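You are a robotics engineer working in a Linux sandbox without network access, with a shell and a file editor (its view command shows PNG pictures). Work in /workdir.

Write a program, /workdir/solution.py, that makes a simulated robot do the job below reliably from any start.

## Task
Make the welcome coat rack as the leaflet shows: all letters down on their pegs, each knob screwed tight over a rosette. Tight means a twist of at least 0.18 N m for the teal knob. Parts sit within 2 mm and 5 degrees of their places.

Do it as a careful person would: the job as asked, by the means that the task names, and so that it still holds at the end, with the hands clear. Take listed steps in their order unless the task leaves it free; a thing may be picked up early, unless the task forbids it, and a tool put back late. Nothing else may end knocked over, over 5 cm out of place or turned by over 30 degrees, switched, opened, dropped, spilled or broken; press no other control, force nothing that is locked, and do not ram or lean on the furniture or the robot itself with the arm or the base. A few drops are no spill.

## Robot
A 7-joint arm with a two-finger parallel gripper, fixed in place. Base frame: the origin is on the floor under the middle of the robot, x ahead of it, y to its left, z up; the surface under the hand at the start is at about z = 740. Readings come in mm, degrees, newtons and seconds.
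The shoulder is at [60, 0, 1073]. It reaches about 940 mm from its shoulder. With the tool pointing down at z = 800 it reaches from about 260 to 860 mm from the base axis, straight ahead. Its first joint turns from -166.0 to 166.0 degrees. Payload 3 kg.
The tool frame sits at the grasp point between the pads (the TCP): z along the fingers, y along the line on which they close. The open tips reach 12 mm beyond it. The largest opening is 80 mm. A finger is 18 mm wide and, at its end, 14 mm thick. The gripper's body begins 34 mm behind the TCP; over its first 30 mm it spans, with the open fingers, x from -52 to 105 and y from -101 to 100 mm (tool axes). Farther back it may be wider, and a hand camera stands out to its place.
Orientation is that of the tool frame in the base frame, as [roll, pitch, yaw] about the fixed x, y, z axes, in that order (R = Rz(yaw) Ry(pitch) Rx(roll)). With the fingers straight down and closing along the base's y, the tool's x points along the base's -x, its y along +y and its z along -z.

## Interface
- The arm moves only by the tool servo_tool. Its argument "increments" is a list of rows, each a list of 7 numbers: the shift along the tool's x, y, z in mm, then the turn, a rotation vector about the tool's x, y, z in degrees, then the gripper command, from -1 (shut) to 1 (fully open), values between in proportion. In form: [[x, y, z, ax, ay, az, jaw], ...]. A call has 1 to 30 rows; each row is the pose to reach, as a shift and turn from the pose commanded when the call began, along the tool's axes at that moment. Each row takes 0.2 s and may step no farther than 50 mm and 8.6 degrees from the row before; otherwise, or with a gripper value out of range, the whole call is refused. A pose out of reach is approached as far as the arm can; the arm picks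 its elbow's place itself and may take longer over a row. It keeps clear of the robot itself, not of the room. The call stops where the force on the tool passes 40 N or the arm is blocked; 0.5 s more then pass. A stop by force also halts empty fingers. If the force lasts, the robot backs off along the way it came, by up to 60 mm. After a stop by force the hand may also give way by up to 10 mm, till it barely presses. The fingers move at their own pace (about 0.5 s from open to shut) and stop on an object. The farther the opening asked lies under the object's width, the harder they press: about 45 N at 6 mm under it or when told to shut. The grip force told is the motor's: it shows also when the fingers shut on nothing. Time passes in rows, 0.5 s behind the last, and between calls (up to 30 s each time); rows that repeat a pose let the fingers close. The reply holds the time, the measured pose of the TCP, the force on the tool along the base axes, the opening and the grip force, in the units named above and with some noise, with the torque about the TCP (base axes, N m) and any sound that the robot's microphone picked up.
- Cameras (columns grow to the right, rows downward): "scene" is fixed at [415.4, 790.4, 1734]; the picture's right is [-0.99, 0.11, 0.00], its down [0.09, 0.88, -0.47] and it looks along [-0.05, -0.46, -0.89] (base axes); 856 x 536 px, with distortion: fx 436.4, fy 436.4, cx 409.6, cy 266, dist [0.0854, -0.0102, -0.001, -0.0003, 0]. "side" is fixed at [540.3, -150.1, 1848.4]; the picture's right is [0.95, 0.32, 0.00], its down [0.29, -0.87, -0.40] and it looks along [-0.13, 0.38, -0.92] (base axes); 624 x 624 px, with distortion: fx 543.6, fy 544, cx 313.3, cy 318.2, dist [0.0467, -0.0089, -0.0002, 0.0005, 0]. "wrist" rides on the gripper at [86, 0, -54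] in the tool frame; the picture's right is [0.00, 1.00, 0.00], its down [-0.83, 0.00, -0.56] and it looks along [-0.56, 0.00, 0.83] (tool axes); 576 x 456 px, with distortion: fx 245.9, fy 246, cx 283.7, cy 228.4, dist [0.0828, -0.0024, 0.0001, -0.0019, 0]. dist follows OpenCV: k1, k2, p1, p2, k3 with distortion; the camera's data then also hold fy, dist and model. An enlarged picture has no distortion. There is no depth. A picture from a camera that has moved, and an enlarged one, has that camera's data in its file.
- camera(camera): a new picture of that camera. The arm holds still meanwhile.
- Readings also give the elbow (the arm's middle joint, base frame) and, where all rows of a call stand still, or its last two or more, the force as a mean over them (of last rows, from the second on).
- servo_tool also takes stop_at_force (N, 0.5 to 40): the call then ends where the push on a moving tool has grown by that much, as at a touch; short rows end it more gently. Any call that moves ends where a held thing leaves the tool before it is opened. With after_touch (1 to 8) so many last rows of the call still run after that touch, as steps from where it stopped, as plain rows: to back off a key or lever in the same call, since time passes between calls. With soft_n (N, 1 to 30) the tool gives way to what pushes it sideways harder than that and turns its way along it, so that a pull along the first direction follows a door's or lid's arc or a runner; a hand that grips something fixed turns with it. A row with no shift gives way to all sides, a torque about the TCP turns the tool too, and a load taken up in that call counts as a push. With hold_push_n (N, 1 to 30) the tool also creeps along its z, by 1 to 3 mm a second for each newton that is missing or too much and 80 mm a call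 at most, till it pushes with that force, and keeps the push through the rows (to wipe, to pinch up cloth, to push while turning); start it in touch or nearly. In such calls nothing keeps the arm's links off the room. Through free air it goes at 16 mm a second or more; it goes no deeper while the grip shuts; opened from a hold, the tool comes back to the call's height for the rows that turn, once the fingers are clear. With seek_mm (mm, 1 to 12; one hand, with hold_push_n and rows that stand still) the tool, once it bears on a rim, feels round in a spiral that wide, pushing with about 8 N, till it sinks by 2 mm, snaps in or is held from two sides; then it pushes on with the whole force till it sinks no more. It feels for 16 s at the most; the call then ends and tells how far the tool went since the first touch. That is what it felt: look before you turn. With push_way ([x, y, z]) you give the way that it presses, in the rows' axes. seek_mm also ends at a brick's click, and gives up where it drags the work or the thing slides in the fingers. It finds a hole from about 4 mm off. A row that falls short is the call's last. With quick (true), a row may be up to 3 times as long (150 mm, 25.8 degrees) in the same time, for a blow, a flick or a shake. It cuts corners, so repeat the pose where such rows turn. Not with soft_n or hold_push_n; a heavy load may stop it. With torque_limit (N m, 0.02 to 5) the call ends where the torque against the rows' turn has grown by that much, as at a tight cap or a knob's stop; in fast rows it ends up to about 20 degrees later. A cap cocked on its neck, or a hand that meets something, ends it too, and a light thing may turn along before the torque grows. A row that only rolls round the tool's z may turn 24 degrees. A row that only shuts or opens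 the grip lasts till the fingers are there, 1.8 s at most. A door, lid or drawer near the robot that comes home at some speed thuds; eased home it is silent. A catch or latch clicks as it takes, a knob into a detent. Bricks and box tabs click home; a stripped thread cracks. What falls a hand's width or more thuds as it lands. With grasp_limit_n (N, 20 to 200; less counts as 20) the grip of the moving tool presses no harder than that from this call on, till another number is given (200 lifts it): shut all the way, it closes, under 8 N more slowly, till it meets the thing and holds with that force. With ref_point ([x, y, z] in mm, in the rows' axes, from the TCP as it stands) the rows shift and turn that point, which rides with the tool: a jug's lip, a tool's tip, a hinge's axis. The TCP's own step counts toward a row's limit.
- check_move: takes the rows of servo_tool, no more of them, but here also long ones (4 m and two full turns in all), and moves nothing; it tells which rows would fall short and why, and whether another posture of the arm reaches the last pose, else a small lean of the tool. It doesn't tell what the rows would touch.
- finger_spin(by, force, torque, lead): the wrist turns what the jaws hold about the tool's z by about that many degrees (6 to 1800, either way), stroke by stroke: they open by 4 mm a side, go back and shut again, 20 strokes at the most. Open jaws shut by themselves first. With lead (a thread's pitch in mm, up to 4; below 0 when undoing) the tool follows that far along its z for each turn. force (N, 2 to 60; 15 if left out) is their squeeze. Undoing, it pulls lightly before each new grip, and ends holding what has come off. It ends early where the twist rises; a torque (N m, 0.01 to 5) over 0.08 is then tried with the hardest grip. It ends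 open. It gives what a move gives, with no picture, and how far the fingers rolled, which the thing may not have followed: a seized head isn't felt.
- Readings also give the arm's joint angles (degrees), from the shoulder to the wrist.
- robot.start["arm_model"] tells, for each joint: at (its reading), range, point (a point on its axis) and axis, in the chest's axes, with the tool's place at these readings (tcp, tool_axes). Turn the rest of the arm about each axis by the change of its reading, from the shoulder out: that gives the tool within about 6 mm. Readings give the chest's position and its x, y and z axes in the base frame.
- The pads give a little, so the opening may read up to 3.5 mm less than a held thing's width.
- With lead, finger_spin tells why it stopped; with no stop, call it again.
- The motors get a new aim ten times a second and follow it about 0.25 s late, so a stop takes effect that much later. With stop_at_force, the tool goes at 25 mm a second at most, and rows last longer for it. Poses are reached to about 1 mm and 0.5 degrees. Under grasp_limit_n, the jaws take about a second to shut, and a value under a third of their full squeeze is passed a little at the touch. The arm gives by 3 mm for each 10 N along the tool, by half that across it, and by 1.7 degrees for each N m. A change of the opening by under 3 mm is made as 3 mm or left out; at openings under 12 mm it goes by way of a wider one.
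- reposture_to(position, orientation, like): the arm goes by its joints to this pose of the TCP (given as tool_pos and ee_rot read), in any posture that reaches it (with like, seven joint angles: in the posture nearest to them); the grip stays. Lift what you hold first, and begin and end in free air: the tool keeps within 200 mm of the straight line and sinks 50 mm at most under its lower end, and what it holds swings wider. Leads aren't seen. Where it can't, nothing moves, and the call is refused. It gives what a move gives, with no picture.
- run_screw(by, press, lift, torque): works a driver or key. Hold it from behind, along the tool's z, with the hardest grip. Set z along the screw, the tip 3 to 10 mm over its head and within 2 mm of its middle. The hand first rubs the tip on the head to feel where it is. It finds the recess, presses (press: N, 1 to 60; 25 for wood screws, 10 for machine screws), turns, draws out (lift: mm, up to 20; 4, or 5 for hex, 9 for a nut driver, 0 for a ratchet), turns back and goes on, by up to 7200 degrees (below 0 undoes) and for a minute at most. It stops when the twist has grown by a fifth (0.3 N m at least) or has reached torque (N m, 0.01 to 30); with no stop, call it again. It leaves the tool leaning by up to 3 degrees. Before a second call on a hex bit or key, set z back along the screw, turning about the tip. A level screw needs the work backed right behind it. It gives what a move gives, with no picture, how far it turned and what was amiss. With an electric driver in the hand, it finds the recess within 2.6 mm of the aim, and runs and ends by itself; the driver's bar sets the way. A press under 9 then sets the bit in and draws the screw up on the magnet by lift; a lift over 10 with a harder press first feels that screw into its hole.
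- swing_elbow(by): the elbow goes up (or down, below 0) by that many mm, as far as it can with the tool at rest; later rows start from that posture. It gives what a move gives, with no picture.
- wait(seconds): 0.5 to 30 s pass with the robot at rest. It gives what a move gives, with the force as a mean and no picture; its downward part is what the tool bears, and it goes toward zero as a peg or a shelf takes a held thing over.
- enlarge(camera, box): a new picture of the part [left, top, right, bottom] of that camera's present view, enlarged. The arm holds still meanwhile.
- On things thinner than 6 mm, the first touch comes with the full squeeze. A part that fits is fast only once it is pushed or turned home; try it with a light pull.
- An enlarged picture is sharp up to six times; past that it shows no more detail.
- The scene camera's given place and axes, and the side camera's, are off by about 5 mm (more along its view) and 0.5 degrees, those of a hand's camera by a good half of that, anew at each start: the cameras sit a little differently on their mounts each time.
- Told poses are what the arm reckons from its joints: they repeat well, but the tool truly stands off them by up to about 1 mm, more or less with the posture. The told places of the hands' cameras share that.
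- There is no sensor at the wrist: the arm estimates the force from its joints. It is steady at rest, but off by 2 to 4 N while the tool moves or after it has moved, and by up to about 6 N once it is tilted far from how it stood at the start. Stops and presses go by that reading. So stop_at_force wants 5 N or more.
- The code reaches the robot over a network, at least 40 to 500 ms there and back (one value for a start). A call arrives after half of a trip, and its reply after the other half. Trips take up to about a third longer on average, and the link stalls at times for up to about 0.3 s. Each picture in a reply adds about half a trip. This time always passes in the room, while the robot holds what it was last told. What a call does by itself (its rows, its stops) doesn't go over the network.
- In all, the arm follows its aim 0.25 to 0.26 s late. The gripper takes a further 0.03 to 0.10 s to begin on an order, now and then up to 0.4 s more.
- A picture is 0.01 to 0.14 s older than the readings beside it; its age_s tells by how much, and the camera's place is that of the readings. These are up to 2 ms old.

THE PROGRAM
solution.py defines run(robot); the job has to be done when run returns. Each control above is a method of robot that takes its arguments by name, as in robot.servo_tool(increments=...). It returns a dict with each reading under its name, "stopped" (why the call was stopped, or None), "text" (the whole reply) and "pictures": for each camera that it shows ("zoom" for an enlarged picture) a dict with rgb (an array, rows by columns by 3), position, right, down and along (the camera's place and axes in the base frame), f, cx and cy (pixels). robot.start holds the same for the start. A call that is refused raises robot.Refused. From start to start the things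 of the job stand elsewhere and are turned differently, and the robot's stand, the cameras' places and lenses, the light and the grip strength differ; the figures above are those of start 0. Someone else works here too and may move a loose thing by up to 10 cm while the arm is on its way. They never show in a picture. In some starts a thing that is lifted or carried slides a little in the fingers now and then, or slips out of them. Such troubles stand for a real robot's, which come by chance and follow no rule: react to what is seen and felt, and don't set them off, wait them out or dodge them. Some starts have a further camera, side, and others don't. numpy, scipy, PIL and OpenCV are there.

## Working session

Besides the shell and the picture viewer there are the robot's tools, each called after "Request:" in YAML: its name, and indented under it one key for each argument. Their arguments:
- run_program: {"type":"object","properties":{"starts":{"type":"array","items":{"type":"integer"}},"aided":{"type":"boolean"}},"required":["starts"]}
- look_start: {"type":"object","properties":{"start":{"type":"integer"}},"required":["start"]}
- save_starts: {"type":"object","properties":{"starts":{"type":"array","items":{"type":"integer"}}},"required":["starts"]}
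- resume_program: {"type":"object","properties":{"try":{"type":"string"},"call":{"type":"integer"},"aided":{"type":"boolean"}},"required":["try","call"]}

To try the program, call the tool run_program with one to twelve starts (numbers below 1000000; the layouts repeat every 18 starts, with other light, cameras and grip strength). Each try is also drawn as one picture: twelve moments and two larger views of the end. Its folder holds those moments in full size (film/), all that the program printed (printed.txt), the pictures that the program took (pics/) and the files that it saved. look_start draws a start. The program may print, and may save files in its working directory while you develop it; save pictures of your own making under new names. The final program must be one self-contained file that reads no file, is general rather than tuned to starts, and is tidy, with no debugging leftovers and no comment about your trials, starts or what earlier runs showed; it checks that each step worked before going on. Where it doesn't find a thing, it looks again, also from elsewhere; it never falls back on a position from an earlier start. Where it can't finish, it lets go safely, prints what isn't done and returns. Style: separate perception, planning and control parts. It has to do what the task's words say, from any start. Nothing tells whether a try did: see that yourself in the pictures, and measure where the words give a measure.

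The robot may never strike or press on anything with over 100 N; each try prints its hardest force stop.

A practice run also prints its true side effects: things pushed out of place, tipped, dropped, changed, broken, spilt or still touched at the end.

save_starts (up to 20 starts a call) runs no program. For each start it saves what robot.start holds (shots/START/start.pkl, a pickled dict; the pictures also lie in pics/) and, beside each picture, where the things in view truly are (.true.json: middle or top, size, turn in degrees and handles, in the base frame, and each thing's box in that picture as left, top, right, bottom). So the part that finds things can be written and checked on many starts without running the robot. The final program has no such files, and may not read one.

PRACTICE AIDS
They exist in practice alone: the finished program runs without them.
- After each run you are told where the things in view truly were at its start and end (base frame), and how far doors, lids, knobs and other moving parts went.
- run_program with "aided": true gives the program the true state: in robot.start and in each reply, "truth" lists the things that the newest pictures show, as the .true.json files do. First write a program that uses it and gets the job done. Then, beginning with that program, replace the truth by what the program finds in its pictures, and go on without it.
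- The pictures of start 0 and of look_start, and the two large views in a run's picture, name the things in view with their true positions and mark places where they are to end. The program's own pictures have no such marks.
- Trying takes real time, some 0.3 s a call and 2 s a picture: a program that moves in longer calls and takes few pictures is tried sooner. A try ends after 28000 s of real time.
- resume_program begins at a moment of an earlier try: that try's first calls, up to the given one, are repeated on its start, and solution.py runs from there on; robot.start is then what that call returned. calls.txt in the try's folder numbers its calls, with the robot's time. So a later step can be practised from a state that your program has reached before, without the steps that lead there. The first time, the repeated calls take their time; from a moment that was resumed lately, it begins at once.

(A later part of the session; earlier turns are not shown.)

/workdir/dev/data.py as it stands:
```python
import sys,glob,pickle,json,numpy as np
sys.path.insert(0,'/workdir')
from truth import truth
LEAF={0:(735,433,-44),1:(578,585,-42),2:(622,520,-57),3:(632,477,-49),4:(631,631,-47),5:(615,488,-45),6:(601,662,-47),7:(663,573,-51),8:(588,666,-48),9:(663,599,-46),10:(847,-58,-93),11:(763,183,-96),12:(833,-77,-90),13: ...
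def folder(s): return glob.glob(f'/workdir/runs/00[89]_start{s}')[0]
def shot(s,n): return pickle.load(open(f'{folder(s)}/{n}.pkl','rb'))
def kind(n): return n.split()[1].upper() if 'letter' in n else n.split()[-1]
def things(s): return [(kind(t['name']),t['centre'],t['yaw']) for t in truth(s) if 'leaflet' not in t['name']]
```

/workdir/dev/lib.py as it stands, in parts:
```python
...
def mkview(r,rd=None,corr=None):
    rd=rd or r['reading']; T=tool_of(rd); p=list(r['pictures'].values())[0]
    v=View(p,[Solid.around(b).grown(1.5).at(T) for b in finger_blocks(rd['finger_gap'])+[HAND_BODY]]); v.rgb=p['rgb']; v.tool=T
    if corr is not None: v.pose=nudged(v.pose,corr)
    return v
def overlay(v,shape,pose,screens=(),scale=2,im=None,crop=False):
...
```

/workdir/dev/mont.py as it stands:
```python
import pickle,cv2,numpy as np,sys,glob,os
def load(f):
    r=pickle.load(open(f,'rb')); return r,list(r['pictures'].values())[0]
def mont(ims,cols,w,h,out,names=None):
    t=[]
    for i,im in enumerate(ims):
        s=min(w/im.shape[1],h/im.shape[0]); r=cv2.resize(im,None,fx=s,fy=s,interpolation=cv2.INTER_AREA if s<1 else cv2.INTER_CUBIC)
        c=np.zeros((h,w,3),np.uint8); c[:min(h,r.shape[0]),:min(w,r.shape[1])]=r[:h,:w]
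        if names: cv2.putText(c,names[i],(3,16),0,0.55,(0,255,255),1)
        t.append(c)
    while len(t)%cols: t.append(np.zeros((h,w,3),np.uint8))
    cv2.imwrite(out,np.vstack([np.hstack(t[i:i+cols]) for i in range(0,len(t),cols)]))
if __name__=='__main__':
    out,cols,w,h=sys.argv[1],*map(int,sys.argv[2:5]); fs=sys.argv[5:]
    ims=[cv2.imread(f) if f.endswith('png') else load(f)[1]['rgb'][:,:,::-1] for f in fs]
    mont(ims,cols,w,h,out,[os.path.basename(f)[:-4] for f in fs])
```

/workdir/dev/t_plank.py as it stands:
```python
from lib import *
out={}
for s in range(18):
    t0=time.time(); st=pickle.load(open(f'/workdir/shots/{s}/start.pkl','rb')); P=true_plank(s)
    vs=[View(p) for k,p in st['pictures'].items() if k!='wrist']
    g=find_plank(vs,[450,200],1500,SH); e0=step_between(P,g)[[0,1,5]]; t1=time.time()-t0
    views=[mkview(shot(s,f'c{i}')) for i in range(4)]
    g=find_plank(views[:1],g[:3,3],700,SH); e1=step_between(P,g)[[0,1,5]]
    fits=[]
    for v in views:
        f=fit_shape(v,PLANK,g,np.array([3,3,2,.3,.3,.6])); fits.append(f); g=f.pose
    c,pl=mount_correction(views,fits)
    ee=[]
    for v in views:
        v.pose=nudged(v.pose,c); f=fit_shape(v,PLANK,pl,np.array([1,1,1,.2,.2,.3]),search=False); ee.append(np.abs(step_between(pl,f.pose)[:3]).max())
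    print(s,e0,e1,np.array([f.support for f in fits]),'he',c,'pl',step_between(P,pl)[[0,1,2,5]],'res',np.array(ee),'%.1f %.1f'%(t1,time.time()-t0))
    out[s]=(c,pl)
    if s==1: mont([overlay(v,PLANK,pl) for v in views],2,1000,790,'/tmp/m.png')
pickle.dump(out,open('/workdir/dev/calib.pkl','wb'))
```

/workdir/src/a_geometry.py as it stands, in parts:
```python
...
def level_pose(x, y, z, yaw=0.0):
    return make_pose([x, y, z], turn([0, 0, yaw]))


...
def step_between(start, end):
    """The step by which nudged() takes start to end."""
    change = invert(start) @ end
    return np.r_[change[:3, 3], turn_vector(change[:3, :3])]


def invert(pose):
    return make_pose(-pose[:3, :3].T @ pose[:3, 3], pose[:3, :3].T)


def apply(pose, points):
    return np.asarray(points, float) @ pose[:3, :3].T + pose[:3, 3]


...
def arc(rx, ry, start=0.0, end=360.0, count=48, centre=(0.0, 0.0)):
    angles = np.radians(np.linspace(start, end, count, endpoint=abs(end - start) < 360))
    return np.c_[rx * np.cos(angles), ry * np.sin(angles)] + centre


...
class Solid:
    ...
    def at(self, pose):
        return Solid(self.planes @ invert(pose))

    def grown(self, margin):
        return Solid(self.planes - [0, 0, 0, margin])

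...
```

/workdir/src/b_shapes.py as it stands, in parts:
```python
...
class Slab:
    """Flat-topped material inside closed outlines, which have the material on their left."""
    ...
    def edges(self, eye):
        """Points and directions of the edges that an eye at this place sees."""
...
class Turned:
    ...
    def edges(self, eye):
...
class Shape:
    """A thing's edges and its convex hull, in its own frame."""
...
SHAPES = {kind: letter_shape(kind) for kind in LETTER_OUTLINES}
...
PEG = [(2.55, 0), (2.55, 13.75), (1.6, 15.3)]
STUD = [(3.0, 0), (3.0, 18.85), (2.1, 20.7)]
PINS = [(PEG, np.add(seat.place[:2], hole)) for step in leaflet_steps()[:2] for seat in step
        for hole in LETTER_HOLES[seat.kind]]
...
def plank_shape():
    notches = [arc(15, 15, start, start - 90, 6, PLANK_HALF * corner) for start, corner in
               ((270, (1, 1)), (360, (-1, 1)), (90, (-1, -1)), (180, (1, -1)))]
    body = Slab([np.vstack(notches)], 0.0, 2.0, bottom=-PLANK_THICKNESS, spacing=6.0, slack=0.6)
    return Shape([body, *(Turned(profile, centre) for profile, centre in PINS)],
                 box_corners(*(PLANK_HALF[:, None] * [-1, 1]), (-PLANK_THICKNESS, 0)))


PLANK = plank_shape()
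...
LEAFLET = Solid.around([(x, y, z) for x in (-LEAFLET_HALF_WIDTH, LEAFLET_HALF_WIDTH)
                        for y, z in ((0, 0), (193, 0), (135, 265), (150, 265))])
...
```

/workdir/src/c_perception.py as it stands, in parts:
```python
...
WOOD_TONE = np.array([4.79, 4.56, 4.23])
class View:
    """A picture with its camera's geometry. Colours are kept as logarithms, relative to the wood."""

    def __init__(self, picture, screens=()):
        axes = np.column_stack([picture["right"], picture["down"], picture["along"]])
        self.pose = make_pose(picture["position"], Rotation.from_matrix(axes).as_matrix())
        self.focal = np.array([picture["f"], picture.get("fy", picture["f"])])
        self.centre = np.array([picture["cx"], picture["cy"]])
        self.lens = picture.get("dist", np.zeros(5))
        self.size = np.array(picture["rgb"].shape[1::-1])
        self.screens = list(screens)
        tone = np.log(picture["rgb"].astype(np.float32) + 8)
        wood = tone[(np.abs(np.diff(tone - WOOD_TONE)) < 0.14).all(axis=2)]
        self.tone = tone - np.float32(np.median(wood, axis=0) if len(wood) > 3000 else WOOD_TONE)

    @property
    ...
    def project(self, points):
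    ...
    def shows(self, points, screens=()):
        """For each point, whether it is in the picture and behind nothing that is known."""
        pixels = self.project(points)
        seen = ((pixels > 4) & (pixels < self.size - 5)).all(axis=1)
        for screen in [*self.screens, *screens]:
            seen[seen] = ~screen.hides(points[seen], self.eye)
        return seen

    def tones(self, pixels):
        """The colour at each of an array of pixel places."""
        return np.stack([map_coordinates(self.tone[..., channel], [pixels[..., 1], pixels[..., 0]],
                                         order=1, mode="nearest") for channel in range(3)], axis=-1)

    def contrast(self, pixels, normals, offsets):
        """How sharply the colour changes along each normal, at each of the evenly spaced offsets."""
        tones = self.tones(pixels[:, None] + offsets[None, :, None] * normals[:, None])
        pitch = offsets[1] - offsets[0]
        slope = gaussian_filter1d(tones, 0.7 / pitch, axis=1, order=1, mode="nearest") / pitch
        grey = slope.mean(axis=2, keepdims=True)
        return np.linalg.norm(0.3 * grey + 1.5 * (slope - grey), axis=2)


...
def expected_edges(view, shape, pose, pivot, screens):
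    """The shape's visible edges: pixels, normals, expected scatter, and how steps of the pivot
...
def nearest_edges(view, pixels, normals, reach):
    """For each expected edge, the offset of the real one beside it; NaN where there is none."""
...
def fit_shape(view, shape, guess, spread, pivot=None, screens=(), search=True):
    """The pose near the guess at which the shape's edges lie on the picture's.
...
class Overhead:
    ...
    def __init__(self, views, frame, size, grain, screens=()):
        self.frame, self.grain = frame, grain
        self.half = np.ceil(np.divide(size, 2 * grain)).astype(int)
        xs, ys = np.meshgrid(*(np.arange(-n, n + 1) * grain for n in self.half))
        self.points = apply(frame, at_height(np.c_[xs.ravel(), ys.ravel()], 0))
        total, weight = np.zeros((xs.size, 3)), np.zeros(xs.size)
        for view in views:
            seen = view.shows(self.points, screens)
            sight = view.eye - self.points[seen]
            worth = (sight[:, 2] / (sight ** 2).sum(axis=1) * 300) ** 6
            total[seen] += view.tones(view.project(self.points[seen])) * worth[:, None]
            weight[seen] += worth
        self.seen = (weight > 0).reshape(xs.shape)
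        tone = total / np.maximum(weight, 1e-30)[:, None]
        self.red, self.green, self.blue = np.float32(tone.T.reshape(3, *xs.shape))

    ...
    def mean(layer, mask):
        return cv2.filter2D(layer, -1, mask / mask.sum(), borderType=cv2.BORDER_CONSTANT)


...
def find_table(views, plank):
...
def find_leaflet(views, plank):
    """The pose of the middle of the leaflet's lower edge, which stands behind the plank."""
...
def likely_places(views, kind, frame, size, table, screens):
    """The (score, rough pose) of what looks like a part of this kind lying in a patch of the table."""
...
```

View /tmp/m.png

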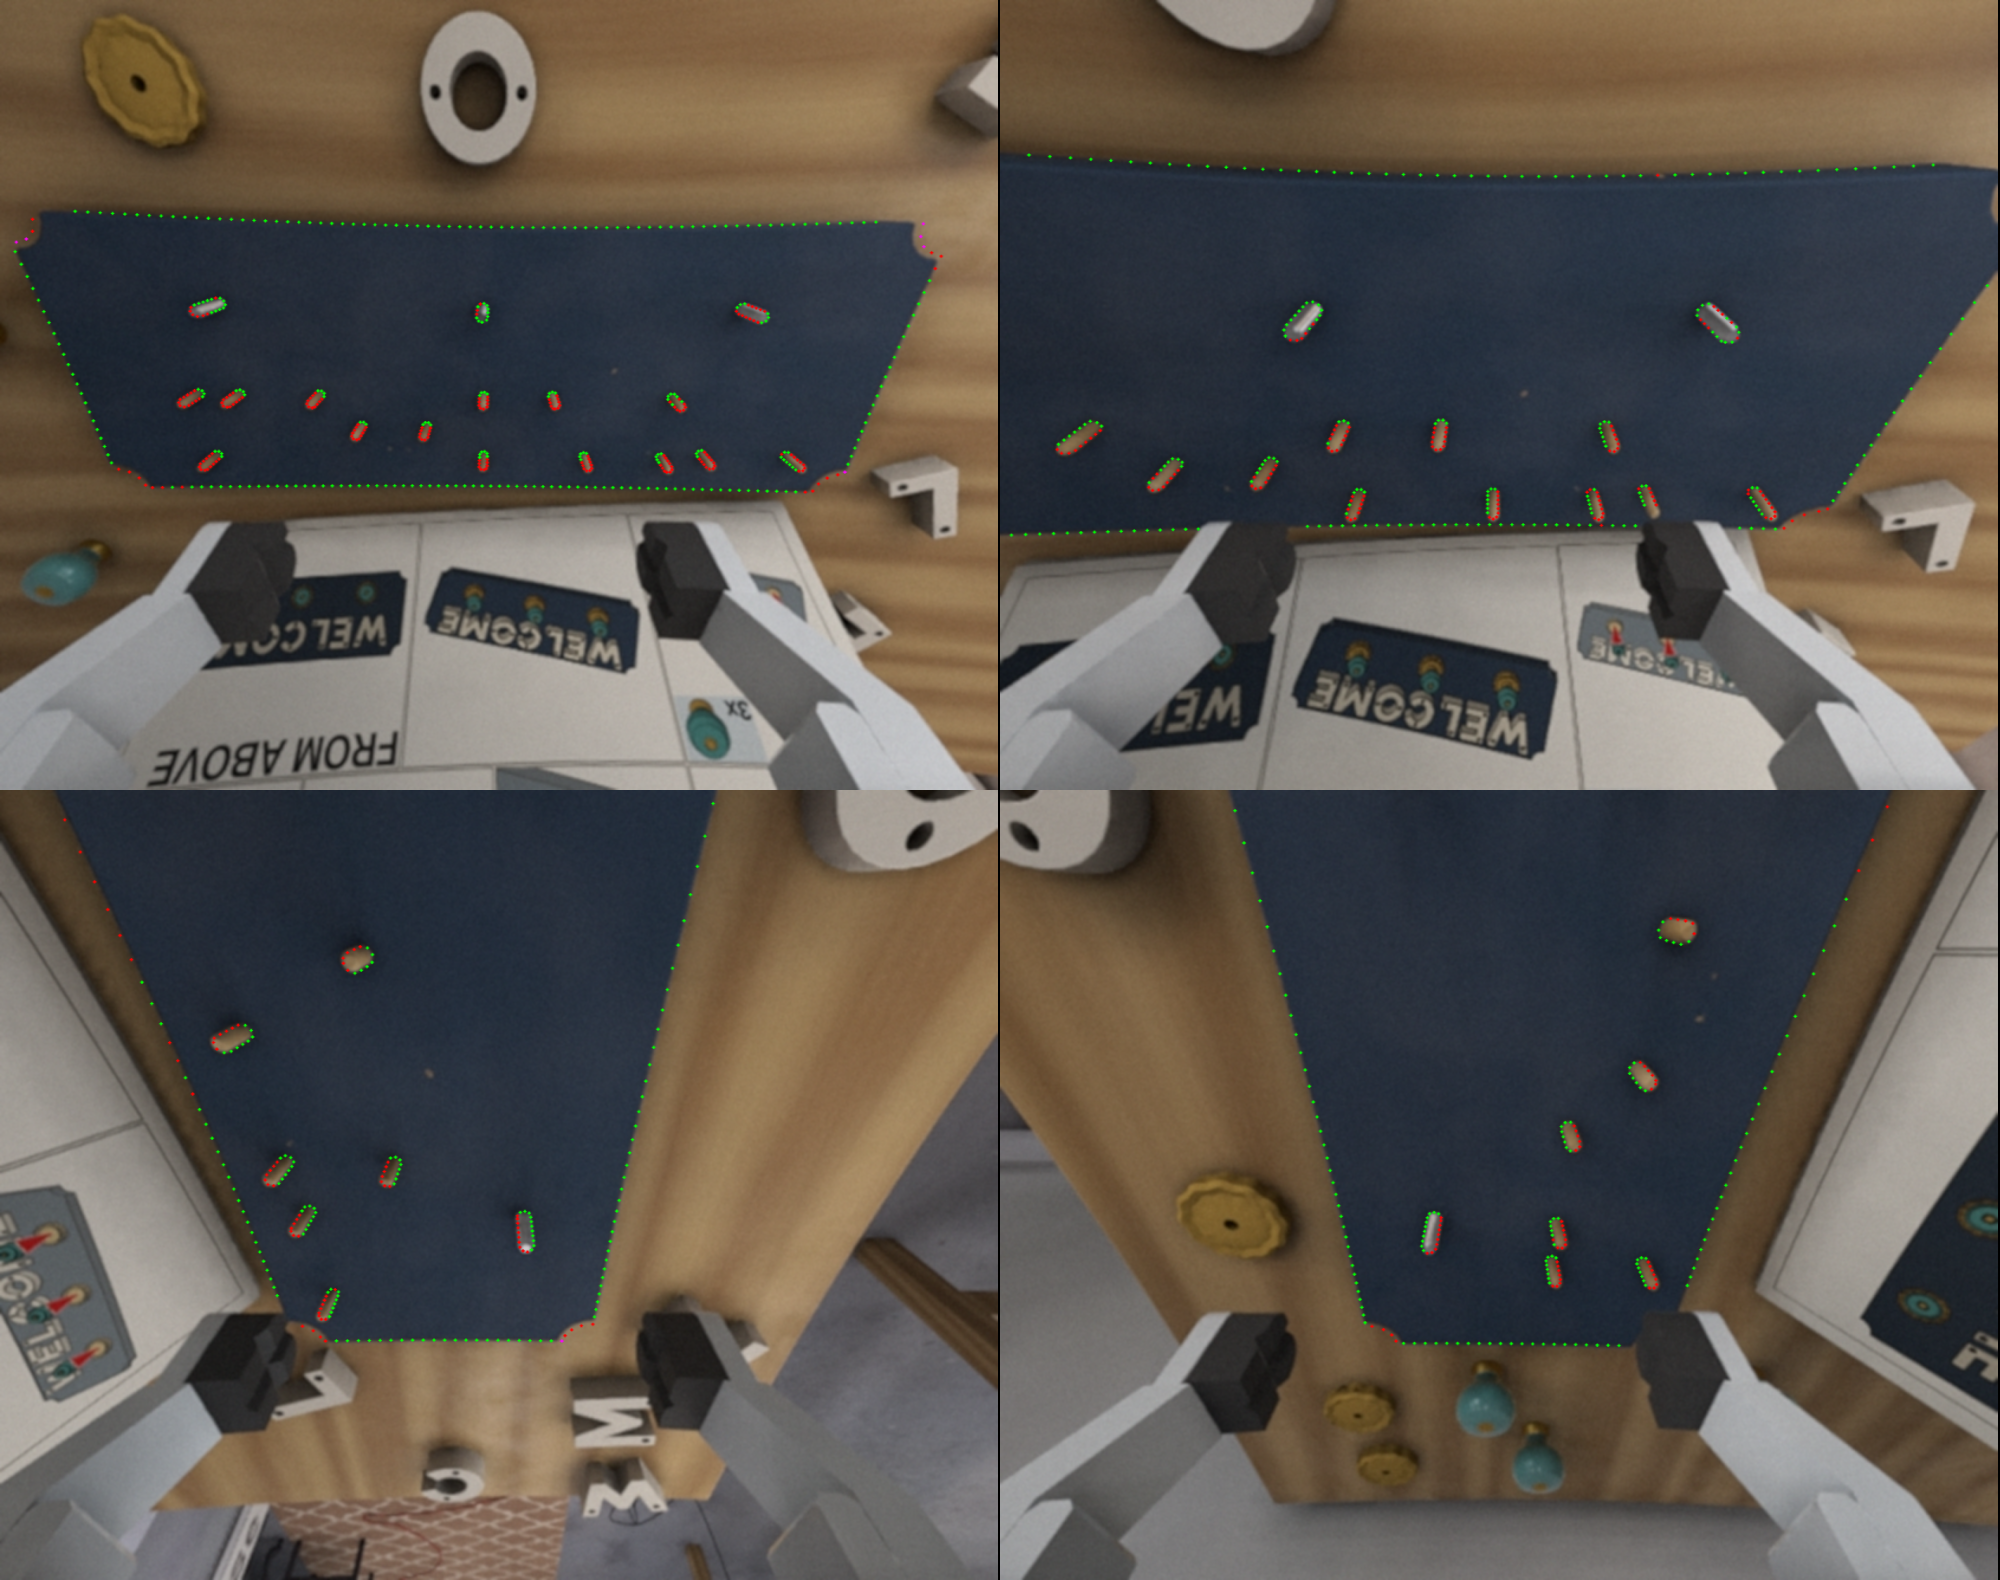

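```bash
cd /workdir && python3 - <<'EOF'
s=open('src/c_perception.py').read()
s=s.replace('''    """A picture with its camera's geometry. Colours are kept as logarithms, relative to the wood."""''','''    """A picture with its camera's geometry, and the solids known to stand in its way."""''')
s=s.replace('''        tone = np.log(picture["rgb"].astype(np.float32) + 8)
        wood = tone[(np.abs(np.diff(tone - WOOD_TONE)) < 0.14).all(axis=2)]
        self.tone = tone - np.float32(np.median(wood, axis=0) if len(wood) > 3000 else WOOD_TONE)
''','''        self.light = picture["rgb"].astype(np.float32) + 8
        tone = np.log(self.light[::2, ::2])
        wood = tone[(np.abs(np.diff(tone - WOOD_TONE)) < 0.14).all(axis=2)]
        self.wood = np.median(wood, axis=0) if len(wood) > 800 else WOOD_TONE
''')
s=s.replace('''    def tones(self, pixels):
        """The colour at each of an array of pixel places."""
        return np.stack([map_coordinates(self.tone[..., channel], [pixels[..., 1], pixels[..., 0]],
                                         order=1, mode="nearest") for channel in range(3)], axis=-1)
''','''    def colours(self, pixels):
        return np.stack([map_coordinates(self.light[..., channel], [pixels[..., 1], pixels[..., 0]],
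                                         order=1, mode="nearest") for channel in range(3)], axis=-1)

    def tones(self, points):
        """The logarithm of each point's colour, relative to that of the table's wood."""
        return np.log(self.colours(self.project(points))) - self.wood
''')
s=s.replace('''        tones = self.tones(pixels[:, None] + offsets[None, :, None] * normals[:, None])
        pitch = offsets[1] - offsets[0]
        slope = gaussian_filter1d(tones, 0.7 / pitch, axis=1, order=1, mode="nearest") / pitch
''','''        colours = self.colours(pixels[:, None] + offsets[None, :, None] * normals[:, None])
        pitch = offsets[1] - offsets[0]
        slope = gaussian_filter1d(colours, 0.7 / pitch, axis=1, order=1, mode="nearest") / pitch
        slope /= colours.mean(axis=1, keepdims=True)
''')
s=s.replace("view.tones(view.project(self.points[seen]))","view.tones(self.points[seen])")
open('src/c_perception.py','w').write(s)
s=open('src/b_shapes.py').read()
s=s.replace("arc(15, 15, start","arc(18, 18, start")
open('src/b_shapes.py','w').write(s)
EOF
cat > dev/t_plank2.py <<'EOF'
from lib import *
import lib
# residual of plank body edges by side and by viewing angle, with pose from pegs only
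cal=pickle.load(open('calib.pkl','rb'))
PEGS=Shape(PLANK.pieces[1:],PLANK.corners); BODY=Shape(PLANK.pieces[:1],PLANK.corners)
rows=[];prow=[]
for s in range(18):
    c,pl=cal[s]
    for i in range(4):
        v=mkview(shot(s,f'c{i}'),corr=c)
        f=fit_shape(v,PEGS,pl,np.array([1,1,.5,.05,.05,.2]),search=False)
        for sh,out in ((BODY,rows),(PEGS,prow)):
            eye=apply(invert(f.pose),v.eye); P,al,sl=sh.edges(eye); W=apply(f.pose,P); k=v.shows(W); P=P[k]
            px,n,sc,m=expected_edges(v,sh,f.pose,f.pose,())
            off=nearest_edges(v,px,n,1.5+2.5*sc)
            if sh is BODY:
                o=al[k][:,[1,0]]*[1,-1]; mo=(m[:,:2]*o).sum(1); sight=eye-P
                lean=np.degrees(np.arctan2(-(sight[:,:2]*o).sum(1),sight[:,2]))
                out+=list(np.c_[o,lean,off*np.sign(mo)/np.linalg.norm(m[:,:3],axis=1)])
            else:
                cen=np.array([c_ for _,c_ in PINS]); j=np.linalg.norm(P[:,None,:2]-cen,axis=2).argmin(1)
                ax=np.c_[cen[j],np.clip(P[:,2],2,12)]; sg=np.sign(((px-v.project(apply(f.pose,ax)))*n).sum(1))
                out+=list(np.c_[j,P[:,2],off*sg/np.linalg.norm(m[:,:3],axis=1),np.full(len(j),s)])
R=np.array(rows); R=R[np.isfinite(R[:,3])]
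for name,o in (('+x',(1,0)),('-x',(-1,0)),('+y',(0,1)),('-y',(0,-1))):
    k=R[:,:2]@o>0.999
    print(name,[(a,round(float(np.median(R[k&(R[:,2]>=a)&(R[:,2]<a+15),3])),2)) for a in range(-60,75,15) if (k&(R[:,2]>=a)&(R[:,2]<a+15)).sum()>20])
k=np.abs(R[:,:2]).max(1)<0.999; print('notch',np.median(R[k,3]))
Q=np.array(prow); Q=Q[np.isfinite(Q[:,2])]
for nm,k in (('peg',Q[:,0]<14),('stud',Q[:,0]>=14)):
    print(nm,[(a,round(float(np.median(Q[k&(Q[:,1]>=a)&(Q[:,1]<b),2])),2)) for a,b in ((-1,.1),(.1,7),(7,13.5),(13.5,15),(15,18.5),(18.5,22)) if (k&(Q[:,1]>=a)&(Q[:,1]<b)).sum()>20])
EOF
cd dev && python3 t_plank.py | cut -c1-200 | sed 's/^\([0-9]*\) [^]]*\] [^]]*\]/\1/' && python3 t_plank2.py
```

```text
0 [0.94 0.95 0.94 0.93] he [-3.54 -2.44 -3.56 -0.17 -0.01 -0.01] pl [-0.72 -0.56 -0.52 -0.21] res [0.21 0.17 0.18 0.08] 1.6 2.7
1 [0.91 0.9  0.86 0.94] he [ 5.25  1.1   2.57 -0.07  0.21 -0.1 ] pl [ 1.1   0.14  0.38 -0.22] res [0.11 0.13 0.08 0.2 ] 1.3 2.4
2 [0.91 0.93 0.92 0.96] he [ 1.23 -0.37 -0.5  -0.07 -0.01 -0.3 ] pl [ 0.76  1.45  0.21 -0.11] res [0.25 0.48 0.09 0.14] 1.3 2.3
3 [0.92 0.85 0.92 0.97] he [-0.11  2.37 -2.71 -0.28 -0.03  0.42] pl [ 0.23 -0.52 -0.35  0.01] res [0.1  0.45 0.17 0.12] 1.3 2.3
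4 [0.93 0.93 0.95 0.92] he [-1.99 -2.19 -0.57 -0.05  0.14 -0.26] pl [ 1.44  1.   -0.27  0.07] res [0.12 0.38 0.09 0.16] 1.3 2.3
5 [0.94 0.95 0.93 0.91] he [ 2.31 -2.31  0.28 -0.24  0.28 -0.12] pl [ 0.27  2.52 -0.35 -0.12] res [0.08 0.18 0.27 0.06] 1.3 2.4
6 [0.91 0.93 0.91 0.93] he [-0.72  4.22  0.07 -0.37  0.18 -0.  ] pl [-2.06  2.2   0.35  0.06] res [0.03 0.23 0.09 0.19] 1.3 2.4
7 [0.89 0.92 0.85 0.92] he [ 1.12 -0.42 -2.77 -0.28  0.01  0.1 ] pl [ 0.61  0.3   0.26 -0.53] res [0.12 0.38 0.15 0.27] 1.3 2.4
8 [0.92 0.93 0.91 0.95] he [ 1.01  0.97 -1.08 -0.27 -0.29  0.06] pl [ 0.55  2.13 -0.1  -0.08] res [0.16 0.39 0.16 0.14] 1.3 2.3
9 [0.92 0.94 0.96 0.93] he [-1.21 -1.77  3.57  0.1  -0.03  0.24] pl [-0.43  2.03 -0.04  0.12] res [0.17 0.15 0.11 0.05] 1.3 2.3
10 [0.9  0.93 0.88 0.94] he [-0.12 -0.97 -0.15 -0.11  0.25  0.27] pl [0.09 1.5  0.09 0.11] res [0.2  0.37 0.35 0.5 ] 1.3 2.5
11 [0.91 0.94 0.92 0.95] he [ 1.25  0.82  1.19 -0.18 -0.33  0.14] pl [ 0.52 -0.44  0.31 -0.34] res [0.14 0.44 0.25 0.13] 1.3 2.4
12 [0.92 0.96 0.96 0.93] he [ 1.97  1.65 -1.1  -0.15 -0.16 -0.02] pl [-1.01 -0.73 -0.45  0.02] res [0.15 0.31 0.08 0.09] 1.4 2.4
13 [0.92 0.94 0.89 0.9 ] he [-2.51 -1.82 -0.56 -0.18  0.13  0.19] pl [-0.29  1.26 -0.13 -0.01] res [0.17 0.34 0.11 0.14] 1.3 2.3
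14 [0.91 0.96 0.93 0.94] he [ 0.08 -1.69  2.4  -0.47  0.1  -0.33] pl [-1.18 -0.01 -0.05  0.15] res [0.15 0.55 0.24 0.22] 1.3 2.2
15 [0.9  0.93 0.87 0.95] he [ 0.19 -0.14  1.32 -0.1  -0.2   0.08] pl [-0.81  2.77 -0.11  0.27] res [0.23 0.18 0.19 0.18] 1.2 2.2
16 [0.93 0.95 0.94 0.93] he [ 3.07 -2.4  -1.02 -0.28  0.18  0.08] pl [ 0.43 -0.11  0.42 -0.17] res [0.13 0.22 0.23 0.15] 1.2 2.3
17 [0.93 0.95 0.94 0.94] he [ 2.7   1.64  0.74 -0.12 -0.2   0.07] pl [-0.63  0.17 -0.14  0.  ] res [0.2  0.27 0.09 0.19] 1.3 2.3
+x [(30, -0.48), (45, -0.26)]
-x [(30, -0.57), (45, -0.42)]
+y [(30, -0.83), (45, -0.56)]
-y [(-15, 0.42), (15, 0.37)]
notch -0.42344375098365966
peg [(-1, -0.13), (0.1, -0.01), (7, 0.02), (13.5, -0.05), (15, 0.02)]
stud [(-1, 0.04), (0.1, 0.09), (7, 0.12), (13.5, 0.12), (15, 0.1), (18.5, -0.22)]
```

```bash
cd /workdir && python3 - <<'EOF'
s=open('src/b_shapes.py').read()
s=s.replace("body = Slab([np.vstack(notches)], 0.0, 2.0,","body = Slab([np.vstack(notches) - [0, 0.3]], 0.0, 3.2,")
s=s.replace("STUD = [(3.0, 0), (3.0, 18.85), (2.1, 20.7)]","STUD = [(3.1, 0), (3.1, 18.7), (2.1, 20.5)]")
open('src/b_shapes.py','w').write(s)
EOF
cd dev && python3 t_plank.py | cut -c1-200 | sed 's/^\([0-9]*\) [^]]*\] [^]]*\]/\1/' | awk 'NR%3==0' && python3 t_plank2.py; python3 -c "
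import pickle,numpy as np
c=pickle.load(open('calib.pkl','rb')); print(np.mean([v[0] for v in c.values()],0),np.std([v[0] for v in c.values()],0), np.mean([v[1][2,3] for v in c.values()]))"
cat > t_survey.py <<'EOF'
from lib import *
cal=pickle.load(open('calib.pkl','rb')); out={}
for s in (map(int,sys.argv[1:]) if len(sys.argv)>1 else range(18)):
    c,pl=cal[s]; t0=time.time()
    vs=[mkview(shot(s,f's{i}'),corr=c) for i in range(6)]
    tb=find_table(vs,pl); lf=find_leaflet(vs,pl); t1=time.time()-t0
    L=level_pose(*LEAF[s][:2],740,LEAF[s][2])@level_pose(0,-96.5,0)
    print(s,'table',step_between(pl,tb.frame)[[0,1,5]],tb.half*2,'leaf',step_between(L,lf)[[0,1,5]] if lf is not None else None, step_between(pl,L)[[0,1,5]],'%.1f'%t1)
    out[s]=(tb.frame,tb.half,lf)
    good=[];bad=[];miss=[]
    for k in SHAPES:
        fs=likely_places(vs,k,tb.frame,tb.half*2,tb,[LEAFLET.at(lf).grown(8)])
        tr=[t for t in things(s) if t[0]==k]; hit=set()
        for sc,p in fs:
            d=[np.linalg.norm(p[:2,3]-t[1][:2]) for t in tr]; j=int(np.argmin(d))
            if d[j]<7: good.append(f'{k[0]}{sc:.2f}'); hit.add(j)
            else: bad.append(f'{k[0]}{sc:.2f}')
        miss+=[k]*(len(tr)-len(hit))
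    print('   ',*good,'| bad',*bad,'| miss',*miss,'%.1f'%(time.time()-t0))
if len(out)==18: pickle.dump(out,open('furn.pkl','wb'))
EOF
python3 t_survey.py
```

```text
2 [0.95 0.95 1.   0.97] he [ 1.22 -0.41 -0.13 -0.02 -0.01 -0.31] pl [ 0.74  1.42  0.12 -0.11] res [0.18 0.07 0.06 0.14] 1.2 2.2
5 [0.97 0.97 0.99 0.96] he [ 2.39 -2.23  0.51 -0.19  0.26 -0.14] pl [ 0.24  2.55 -0.24 -0.11] res [0.06 0.17 0.29 0.13] 1.2 2.1
8 [0.95 0.97 0.98 0.97] he [ 1.04  0.82 -0.72 -0.25 -0.3   0.05] pl [ 0.52  2.12 -0.19 -0.07] res [0.19 0.06 0.14 0.24] 1.2 2.1
11 [0.95 0.97 0.99 0.96] he [ 1.25  0.75  1.57 -0.13 -0.33  0.13] pl [ 0.49 -0.47  0.2  -0.34] res [0.06 0.05 0.23 0.15] 1.2 2.1
14 [0.97 0.99 1.   0.97] he [ 0.07 -1.75  2.77 -0.43  0.11 -0.35] pl [-1.21 -0.03 -0.11  0.16] res [0.13 0.2  0.11 0.12] 1.1 2.0
17 [0.96 0.96 0.99 0.96] he [ 2.73  1.89  0.86 -0.04 -0.22  0.06] pl [-0.66  0.19  0.08 -0.01] res [0.16 0.16 0.05 0.01] 1.1 2.1
+x [(30, 0.05), (45, 0.14)]
-x [(30, -0.04), (45, 0.03)]
+y [(30, -0.24), (45, -0.07)]
-y [(-15, 0.2), (15, 0.52)]
notch 0.030565888263729406
peg [(-1, -0.08), (0.1, -0.0), (7, 0.01), (13.5, -0.06), (15, -0.03)]
stud [(-1, -0.08), (0.1, 0.01), (7, 0.03), (13.5, 0.04), (15, 0.02), (18.5, -0.09)]
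[ 0.57985627 -0.19824829  0.18345736 -0.13485001  0.00673846  0.01488569] [2.08571395 1.88062445 1.81700824 0.14141349 0.18076654 0.1926888 ] 761.9815567317314
0 table [-18.29 111.67   1.  ] [956.99 620.65] leaf [ 0.56  0.68 -0.2 ] [ -3.53 183.38   2.2 ] 1.4
    W0.85 E0.85 E0.85 L0.83 C0.82 O0.85 M0.82 r0.80 r0.78 r0.70 k0.74 k0.63 k0.61 | bad W0.63 W0.61 L0.75 L0.65 L0.62 L0.60 C0.74 O0.70 M0.66 M0.61 | miss 16.2
1 table [-3.36 97.99  1.  ] [959.6  621.72] leaf [ 3.5   2.94 -1.22] [ -6.27 114.89   4.22] 1.4
    W0.78 E0.87 E0.82 L0.85 C0.85 O0.88 M0.89 r0.78 r0.76 r0.73 k0.81 k0.74 k0.69 | bad W0.68 E0.61 L0.66 L0.61 L0.60 L0.60 C0.75 O0.68 M0.67 M0.60 | miss 15.7
2 table [  6.8  131.67   1.  ] [958.31 621.03] leaf [ 2.61  3.07 -0.11] [ 56.86 187.55 -10.89] 1.3
    W0.87 E0.87 E0.85 L0.79 C0.86 O0.85 M0.83 r0.80 r0.80 r0.78 k0.72 k0.69 k0.62 | bad W0.67 W0.61 L0.63 L0.62 C0.73 O0.72 M0.67 M0.63 | miss 15.3
3 table [  0.18 108.71  -0.5 ] [958.95 623.47] leaf [0.67 0.73 0.01] [  2.26 138.39  -4.01] 1.1
    W0.82 E0.90 E0.85 L0.84 C0.82 O0.86 M0.86 r0.74 r0.70 r0.61 k0.74 k0.70 k0.62 | bad W0.66 E0.60 L0.66 L0.64 L0.62 L0.60 C0.75 O0.70 M0.69 M0.60 | miss 13.1
4 table [  0.19 108.77  -0.5 ] [958.36 623.3 ] leaf [-0.03  3.62  0.06] [-54.12 195.46  -2.06] 1.1
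    W0.85 E0.86 E0.83 L0.85 C0.88 O0.86 M0.87 r0.77 r0.76 r0.64 k0.75 k0.69 k0.61 | bad W0.65 E0.64 E0.63 L0.62 L0.62 L0.61 C0.73 O0.72 M0.69 | miss 12.4
5 table [-39.3   85.16  -1.  ] [957.94 619.25] leaf [ 0.67  4.65 -0.11] [ 50.26 107.44  -0.89] 1.1
    W0.85 E0.85 E0.83 L0.83 C0.89 O0.86 M0.80 r0.80 r0.78 r0.66 k0.79 k0.76 k0.75 | bad W0.68 L0.65 L0.62 C0.72 O0.72 M0.67 | miss 13.7
6 table [-15.18  70.36   7.  ] [958.67 619.76] leaf [-2.36  3.82  0.06] [-21.32 156.44   4.94] 1.5
    W0.86 E0.84 E0.84 L0.83 C0.87 O0.88 M0.88 r0.73 r0.73 r0.66 k0.70 k0.62 k0.58 | bad W0.65 L0.63 L0.63 L0.62 C0.75 O0.73 M0.68 | miss 16.9
7 table [-29.06  95.53  -5.5 ] [958.09 620.41] leaf [1.43 1.91 0.48] [-19.78 164.46 -11.48] 1.4
    W0.89 E0.85 E0.85 L0.85 C0.85 O0.80 M0.87 r0.78 r0.75 r0.73 k0.75 k0.69 k0.66 | bad W0.68 L0.63 L0.63 L0.62 L0.61 L0.61 C0.68 O0.73 M0.69 | miss 16.8
8 table [  0.23 108.69   0.5 ] [958.81 622.9 ] leaf [-1.49  5.05  0.93] [-10.77 187.93  -2.93] 1.3
    W0.87 E0.91 E0.85 L0.87 C0.85 O0.85 M0.89 r0.77 r0.74 r0.69 k0.75 k0.71 k0.66 | bad W0.68 E0.60 L0.66 L0.62 L0.62 L0.61 L0.60 C0.72 O0.70 M0.67 | miss 16.3
9 table [ 12.55 113.37   3.  ] [958.18 621.4 ] leaf [5.53 6.75 0.11] [  0.7  198.12   1.89] 1.4
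    W0.90 E0.88 E0.88 L0.84 C0.78 O0.87 M0.82 r0.75 r0.67 r0.66 k0.79 k0.71 k0.67 | bad W0.68 L0.66 L0.63 L0.63 L0.61 L0.61 L0.60 C0.74 O0.69 M0.67 | miss 16.7
10 table [-16.52 101.57   0.  ] [957. 621.] leaf [-0.48  3.83  0.12] [-14.75 192.22  -3.12] 1.4
    W0.86 E0.86 E0.86 L0.84 C0.81 O0.80 M0.88 r0.78 r0.78 r0.72 k0.69 k0.68 k0.61 | bad W0.67 W0.60 L0.64 L0.62 L0.62 L0.60 L0.60 C0.67 O0.66 M0.70 M0.62 | miss 17.1
11 table [-61.48  74.55   0.  ] [957. 621.] leaf [-4.29  2.79 -0.34] [-107.05  132.78   -6.66] 1.3
    W0.86 E0.89 E0.82 L0.82 C0.86 O0.87 M0.88 r0.81 r0.80 r0.78 k0.75 k0.58 k0.58 | bad W0.68 L0.65 L0.62 L0.62 L0.61 C0.74 O0.71 M0.67 | miss 16.1
12 table [ -0.09 107.45  -0.5 ] [957.81 621.35] leaf [5.86 2.8  1.03] [ 78.13 187.29  -0.03] 1.4
    W0.84 E0.87 E0.73 L0.85 C0.87 O0.86 M0.87 r0.75 r0.73 r0.72 k0.69 k0.62 k0.60 | bad W0.65 E0.60 L0.64 L0.63 C0.75 O0.72 M0.66 | miss 16.6
13 table [-36.   104.57   0.  ] [960. 621.] leaf [ 2.32  3.19 -0.01] [-11.21 171.8    2.01] 1.4
    W0.84 E0.85 E0.83 L0.87 C0.83 O0.86 M0.90 r0.76 r0.67 r0.63 k0.78 k0.76 k0.74 | bad W0.68 E0.60 L0.66 L0.66 L0.63 C0.74 O0.66 M0.64 M0.60 | miss 16.5
14 table [  0.92 107.89  -0.5 ] [956.2 620.2] leaf [ 3.76 -0.58  0.16] [ 80.24 199.68  -0.16] 1.4
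    W0.88 E0.90 E0.87 L0.82 C0.80 O0.87 M0.85 r0.82 r0.73 r0.72 k0.75 k0.69 k0.68 | bad W0.67 L0.70 L0.66 L0.65 L0.61 L0.60 L0.60 C0.74 O0.67 M0.70 | miss 16.4
15 table [-4.34 91.09 -3.5 ] [960.17 620.96] leaf [ 0.98  5.17 -0.73] [ 13.64 139.95  -4.27] 1.3
    W0.88 E0.90 E0.87 L0.87 C0.78 O0.86 M0.82 r0.82 r0.78 r0.73 k0.80 k0.72 k0.64 | bad W0.65 L0.66 L0.64 L0.64 L0.62 L0.61 C0.73 O0.65 M0.69 | miss 16.1
16 table [ -8.07 112.12  -5.  ] [958.97 622.06] leaf [-0.77  2.5   0.84] [-23.54 127.49  -6.84] 1.5
    W0.89 E0.86 E0.77 L0.83 C0.87 O0.70 M0.81 r0.75 r0.72 r0.64 k0.72 k0.62 k0.59 | bad W0.66 W0.62 L0.62 L0.61 C0.78 O0.70 M0.66 M0.63 | miss 16.8
17 table [ -0.06 107.63  -0.5 ] [958.53 621.09] leaf [ 5.7   2.66 -0.01] [ 84.34 193.28   1.01] 1.4
    W0.85 E0.85 E0.82 L0.88 C0.86 O0.88 M0.88 r0.75 r0.75 r0.69 k0.73 k0.69 k0.68 | bad W0.67 L0.65 L0.64 L0.62 L0.61 C0.75 O0.72 M0.64 | miss 15.6
```

```bash
cd /workdir/dev && cat > t_hand.py <<'EOF'
from lib import *
cal=pickle.load(open('calib.pkl','rb')); c,pl=cal[11]
def L(run,n):
    r=pickle.load(open(f'/workdir/runs/{run}_start11/{n}.pkl','rb'))
    rd=r.get('reading') or pickle.load(open(f'/workdir/runs/{run}_start11/{n}.pk','rb'))
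    return mkview(r,rd,c)
T0={'W':level_pose(499,466,740,29),'E':level_pose(340,417,740,-3),'L':level_pose(378,584,740,95),'R':level_pose(472,-226,740,80),'K':level_pose(559,-250,740,0)}
ims=[]
for n,run,k in (('W','005','W'),('E','005','E'),('L','005','L'),('R','006','rosette'),('K','006','knob')):
    sh=SHAPES[k]; g=T0[n]
    for m in ('pre','prez','grip'):
        v=L(run,f'{n}_{m}'); f=fit_shape(v,sh,g,np.array([3,3,.1,.05,.05,10 if n=='R' else 3])); g=f.pose
        f6=fit_shape(v,sh,g,np.array([3,3,3,3,3,3]),search=False)
        print(n,m,step_between(T0[n],g)[[0,1,5]],'%.2f %d'%(f.support,f.edge_count),' free',step_between(g,f6.pose),'%.2f'%f6.support)
        if m=='prez': ims.append(overlay(v,sh,g,crop=True))
    hold=invert(v.tool)@g; print('   hold',hold[:3,3])
    for m in ('hov','hovz'):
        v=L(run,f'{n}_{m}'); f=fit_shape(v,sh,v.tool@hold,np.array([2,.5,2,.5,4,.5]),pivot=v.tool)
        print(n,m,step_between(v.tool,f.pose@invert(hold)),'%.2f %d'%(f.support,f.edge_count), 'sd',np.sqrt(np.diag(np.linalg.inv(f.information+np.diag(np.array([2,.5,2,.5,4,.5])**-2.)))))
        if m=='hov':
            fp=fit_shape(v,PLANK,pl,np.array([2,2,.5,.1,.1,.5]),screens=[sh.solid.at(f.pose).grown(1)])
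            print('   plank',step_between(pl,fp.pose),'%.2f %d'%(fp.support,fp.edge_count),'part in plank',step_between(fp.pose,f.pose))
        else: ims.append(overlay(v,sh,f.pose,crop=True))
mont(ims,4,480,420,'/tmp/m.png')
EOF
python3 t_hand.py
```

```text
W pre [-0.85  0.47 -0.3 ] 0.96 233  free [-0.4  -0.02 -0.46 -0.29  0.48  0.14] 0.98
W prez [-1.03  0.36 -0.35] 0.96 233  free [-0.37 -0.01 -0.4  -0.38  0.58  0.22] 0.96
W grip [-0.97  0.03 -0.25] 0.97 186  free [-0.13  0.01 -0.08 -0.12  0.22  0.09] 0.97
   hold [21.96  0.19 16.28]
W hov [ 1.42  0.5  -0.47  0.03 -0.25 -0.14] 0.95 211 sd [0.08 0.09 0.07 0.21 0.12 0.16]
   plank [-0.15 -0.09 -0.09 -0.1   0.03 -0.01] 1.00 75 part in plank [-167.05   34.32   21.92    0.44    0.37    0.14]
W hovz [ 1.73  0.58 -0.63  0.13 -0.16 -0.08] 0.85 187 sd [0.1  0.08 0.08 0.19 0.12 0.16]
E pre [-0.3  -0.42 -0.5 ] 0.95 195  free [-0.16  0.01 -0.12  0.07  0.28 -0.02] 0.93
E prez [-0.35 -0.55 -0.49] 0.98 195  free [-0.1   0.01 -0.13  0.05 -0.12 -0.03] 0.98
E grip [-0.63 -1.05 -0.59] 0.94 181  free [ 0.06  0.03  0.02  0.15 -0.27 -0.14] 0.94
   hold [ 3.49  0.4  15.74]
E hov [ 1.67  0.25  0.02  0.01  0.34 -0.08] 0.92 182 sd [0.14 0.04 0.1  0.17 0.16 0.19]
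   plank [ 0.13 -0.15  0.07 -0.15  0.05  0.06] 0.87 115 part in plank [-102.03   34.41   21.78    0.3    -0.07    0.07]
E hovz [ 1.55  0.27  0.03 -0.05  0.34 -0.08] 0.87 182 sd [0.12 0.04 0.09 0.15 0.16 0.17]
L pre [-0.54  0.68 -0.55] 0.95 137  free [ 0.28 -0.03 -0.18 -0.   -0.28 -0.04] 0.93
L prez [-0.48  0.8  -0.42] 0.96 137  free [ 0.51 -0.11 -0.43 -0.39 -0.21 -0.41] 0.97
L grip [-0.27  1.03 -0.3 ] 0.96 125  free [ 0.71 -0.12 -0.56 -0.85  0.21 -1.14] 0.97
   hold [-11.48   0.06  15.68]
L hov [-1.42 -1.44  0.25  0.41  0.93  0.34] 0.90 124 sd [0.27 0.13 0.18 0.23 0.25 0.3 ]
   plank [ 0.12 -0.97 -0.18 -0.18 -0.02 -0.03] 0.77 163 part in plank [-53.54  34.64  22.17  -0.11   0.69  -0.06]
L hovz [-1.55 -1.32  0.37  0.47  0.8   0.47] 0.90 124 sd [0.23 0.11 0.16 0.22 0.22 0.29]
R pre [-1.21  0.7  -0.74] 0.79 89  free [ 0.01 -0.06 -0.08 -0.2   0.06 -0.01] 0.80
R prez [-1.33  1.07 -0.4 ] 0.80 89  free [-0.14  0.4   0.39  1.28  0.19  0.24] 0.89
R grip [-1.94  0.63 -0.22] 0.81 70  free [ 0.11 -0.68 -0.49  0.24  0.01 -0.41] 0.89
   hold [ 0.06 -0.75 13.92]
R hov [-0.65 -0.03 -0.16  0.11  0.65  0.12] 0.96 70 sd [0.31 0.1  0.27 0.29 0.4  0.4 ]
   plank [ 0.27  0.53  0.06 -0.05  0.    0.03] 0.99 157 part in plank [145.04 -40.92  25.68  -0.09   1.18 164.66]
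R hovz [-0.97 -0.04 -0.04  0.    0.63  0.  ] 0.96 70 sd [0.27 0.08 0.24 0.26 0.36 0.37]
K pre [-0.59 -0.82 -0.75] 0.72 111  free [-0.59  0.    0.49  0.04  1.11 -0.22] 0.76
K prez [-0.78 -0.72 -1.  ] 0.72 111  free [-0.71 -0.05  0.75  0.06  0.94  0.2 ] 0.79
K grip [-0.83 -0.75 -0.61] 0.61 99  free [-1.27  0.03  1.3   1.17  0.77  0.64] 0.87
   hold [-0.04 -0.22 37.84]
K hov [ 0.87 -0.1  -1.58  0.75  3.06  0.  ] 0.78 100 sd [0.36 0.12 0.21 0.23 0.42 0.5 ]
   plank [ 0.26  0.77  0.41 -0.05  0.07 -0.02] 0.95 263 part in plank [146.12 -42.48  17.95  -3.65   1.31 134.29]
K hovz [ 1.05 -0.04 -1.82  0.75  2.94  0.01] 0.86 100 sd [0.33 0.1  0.2  0.19 0.36 0.5 ]
```

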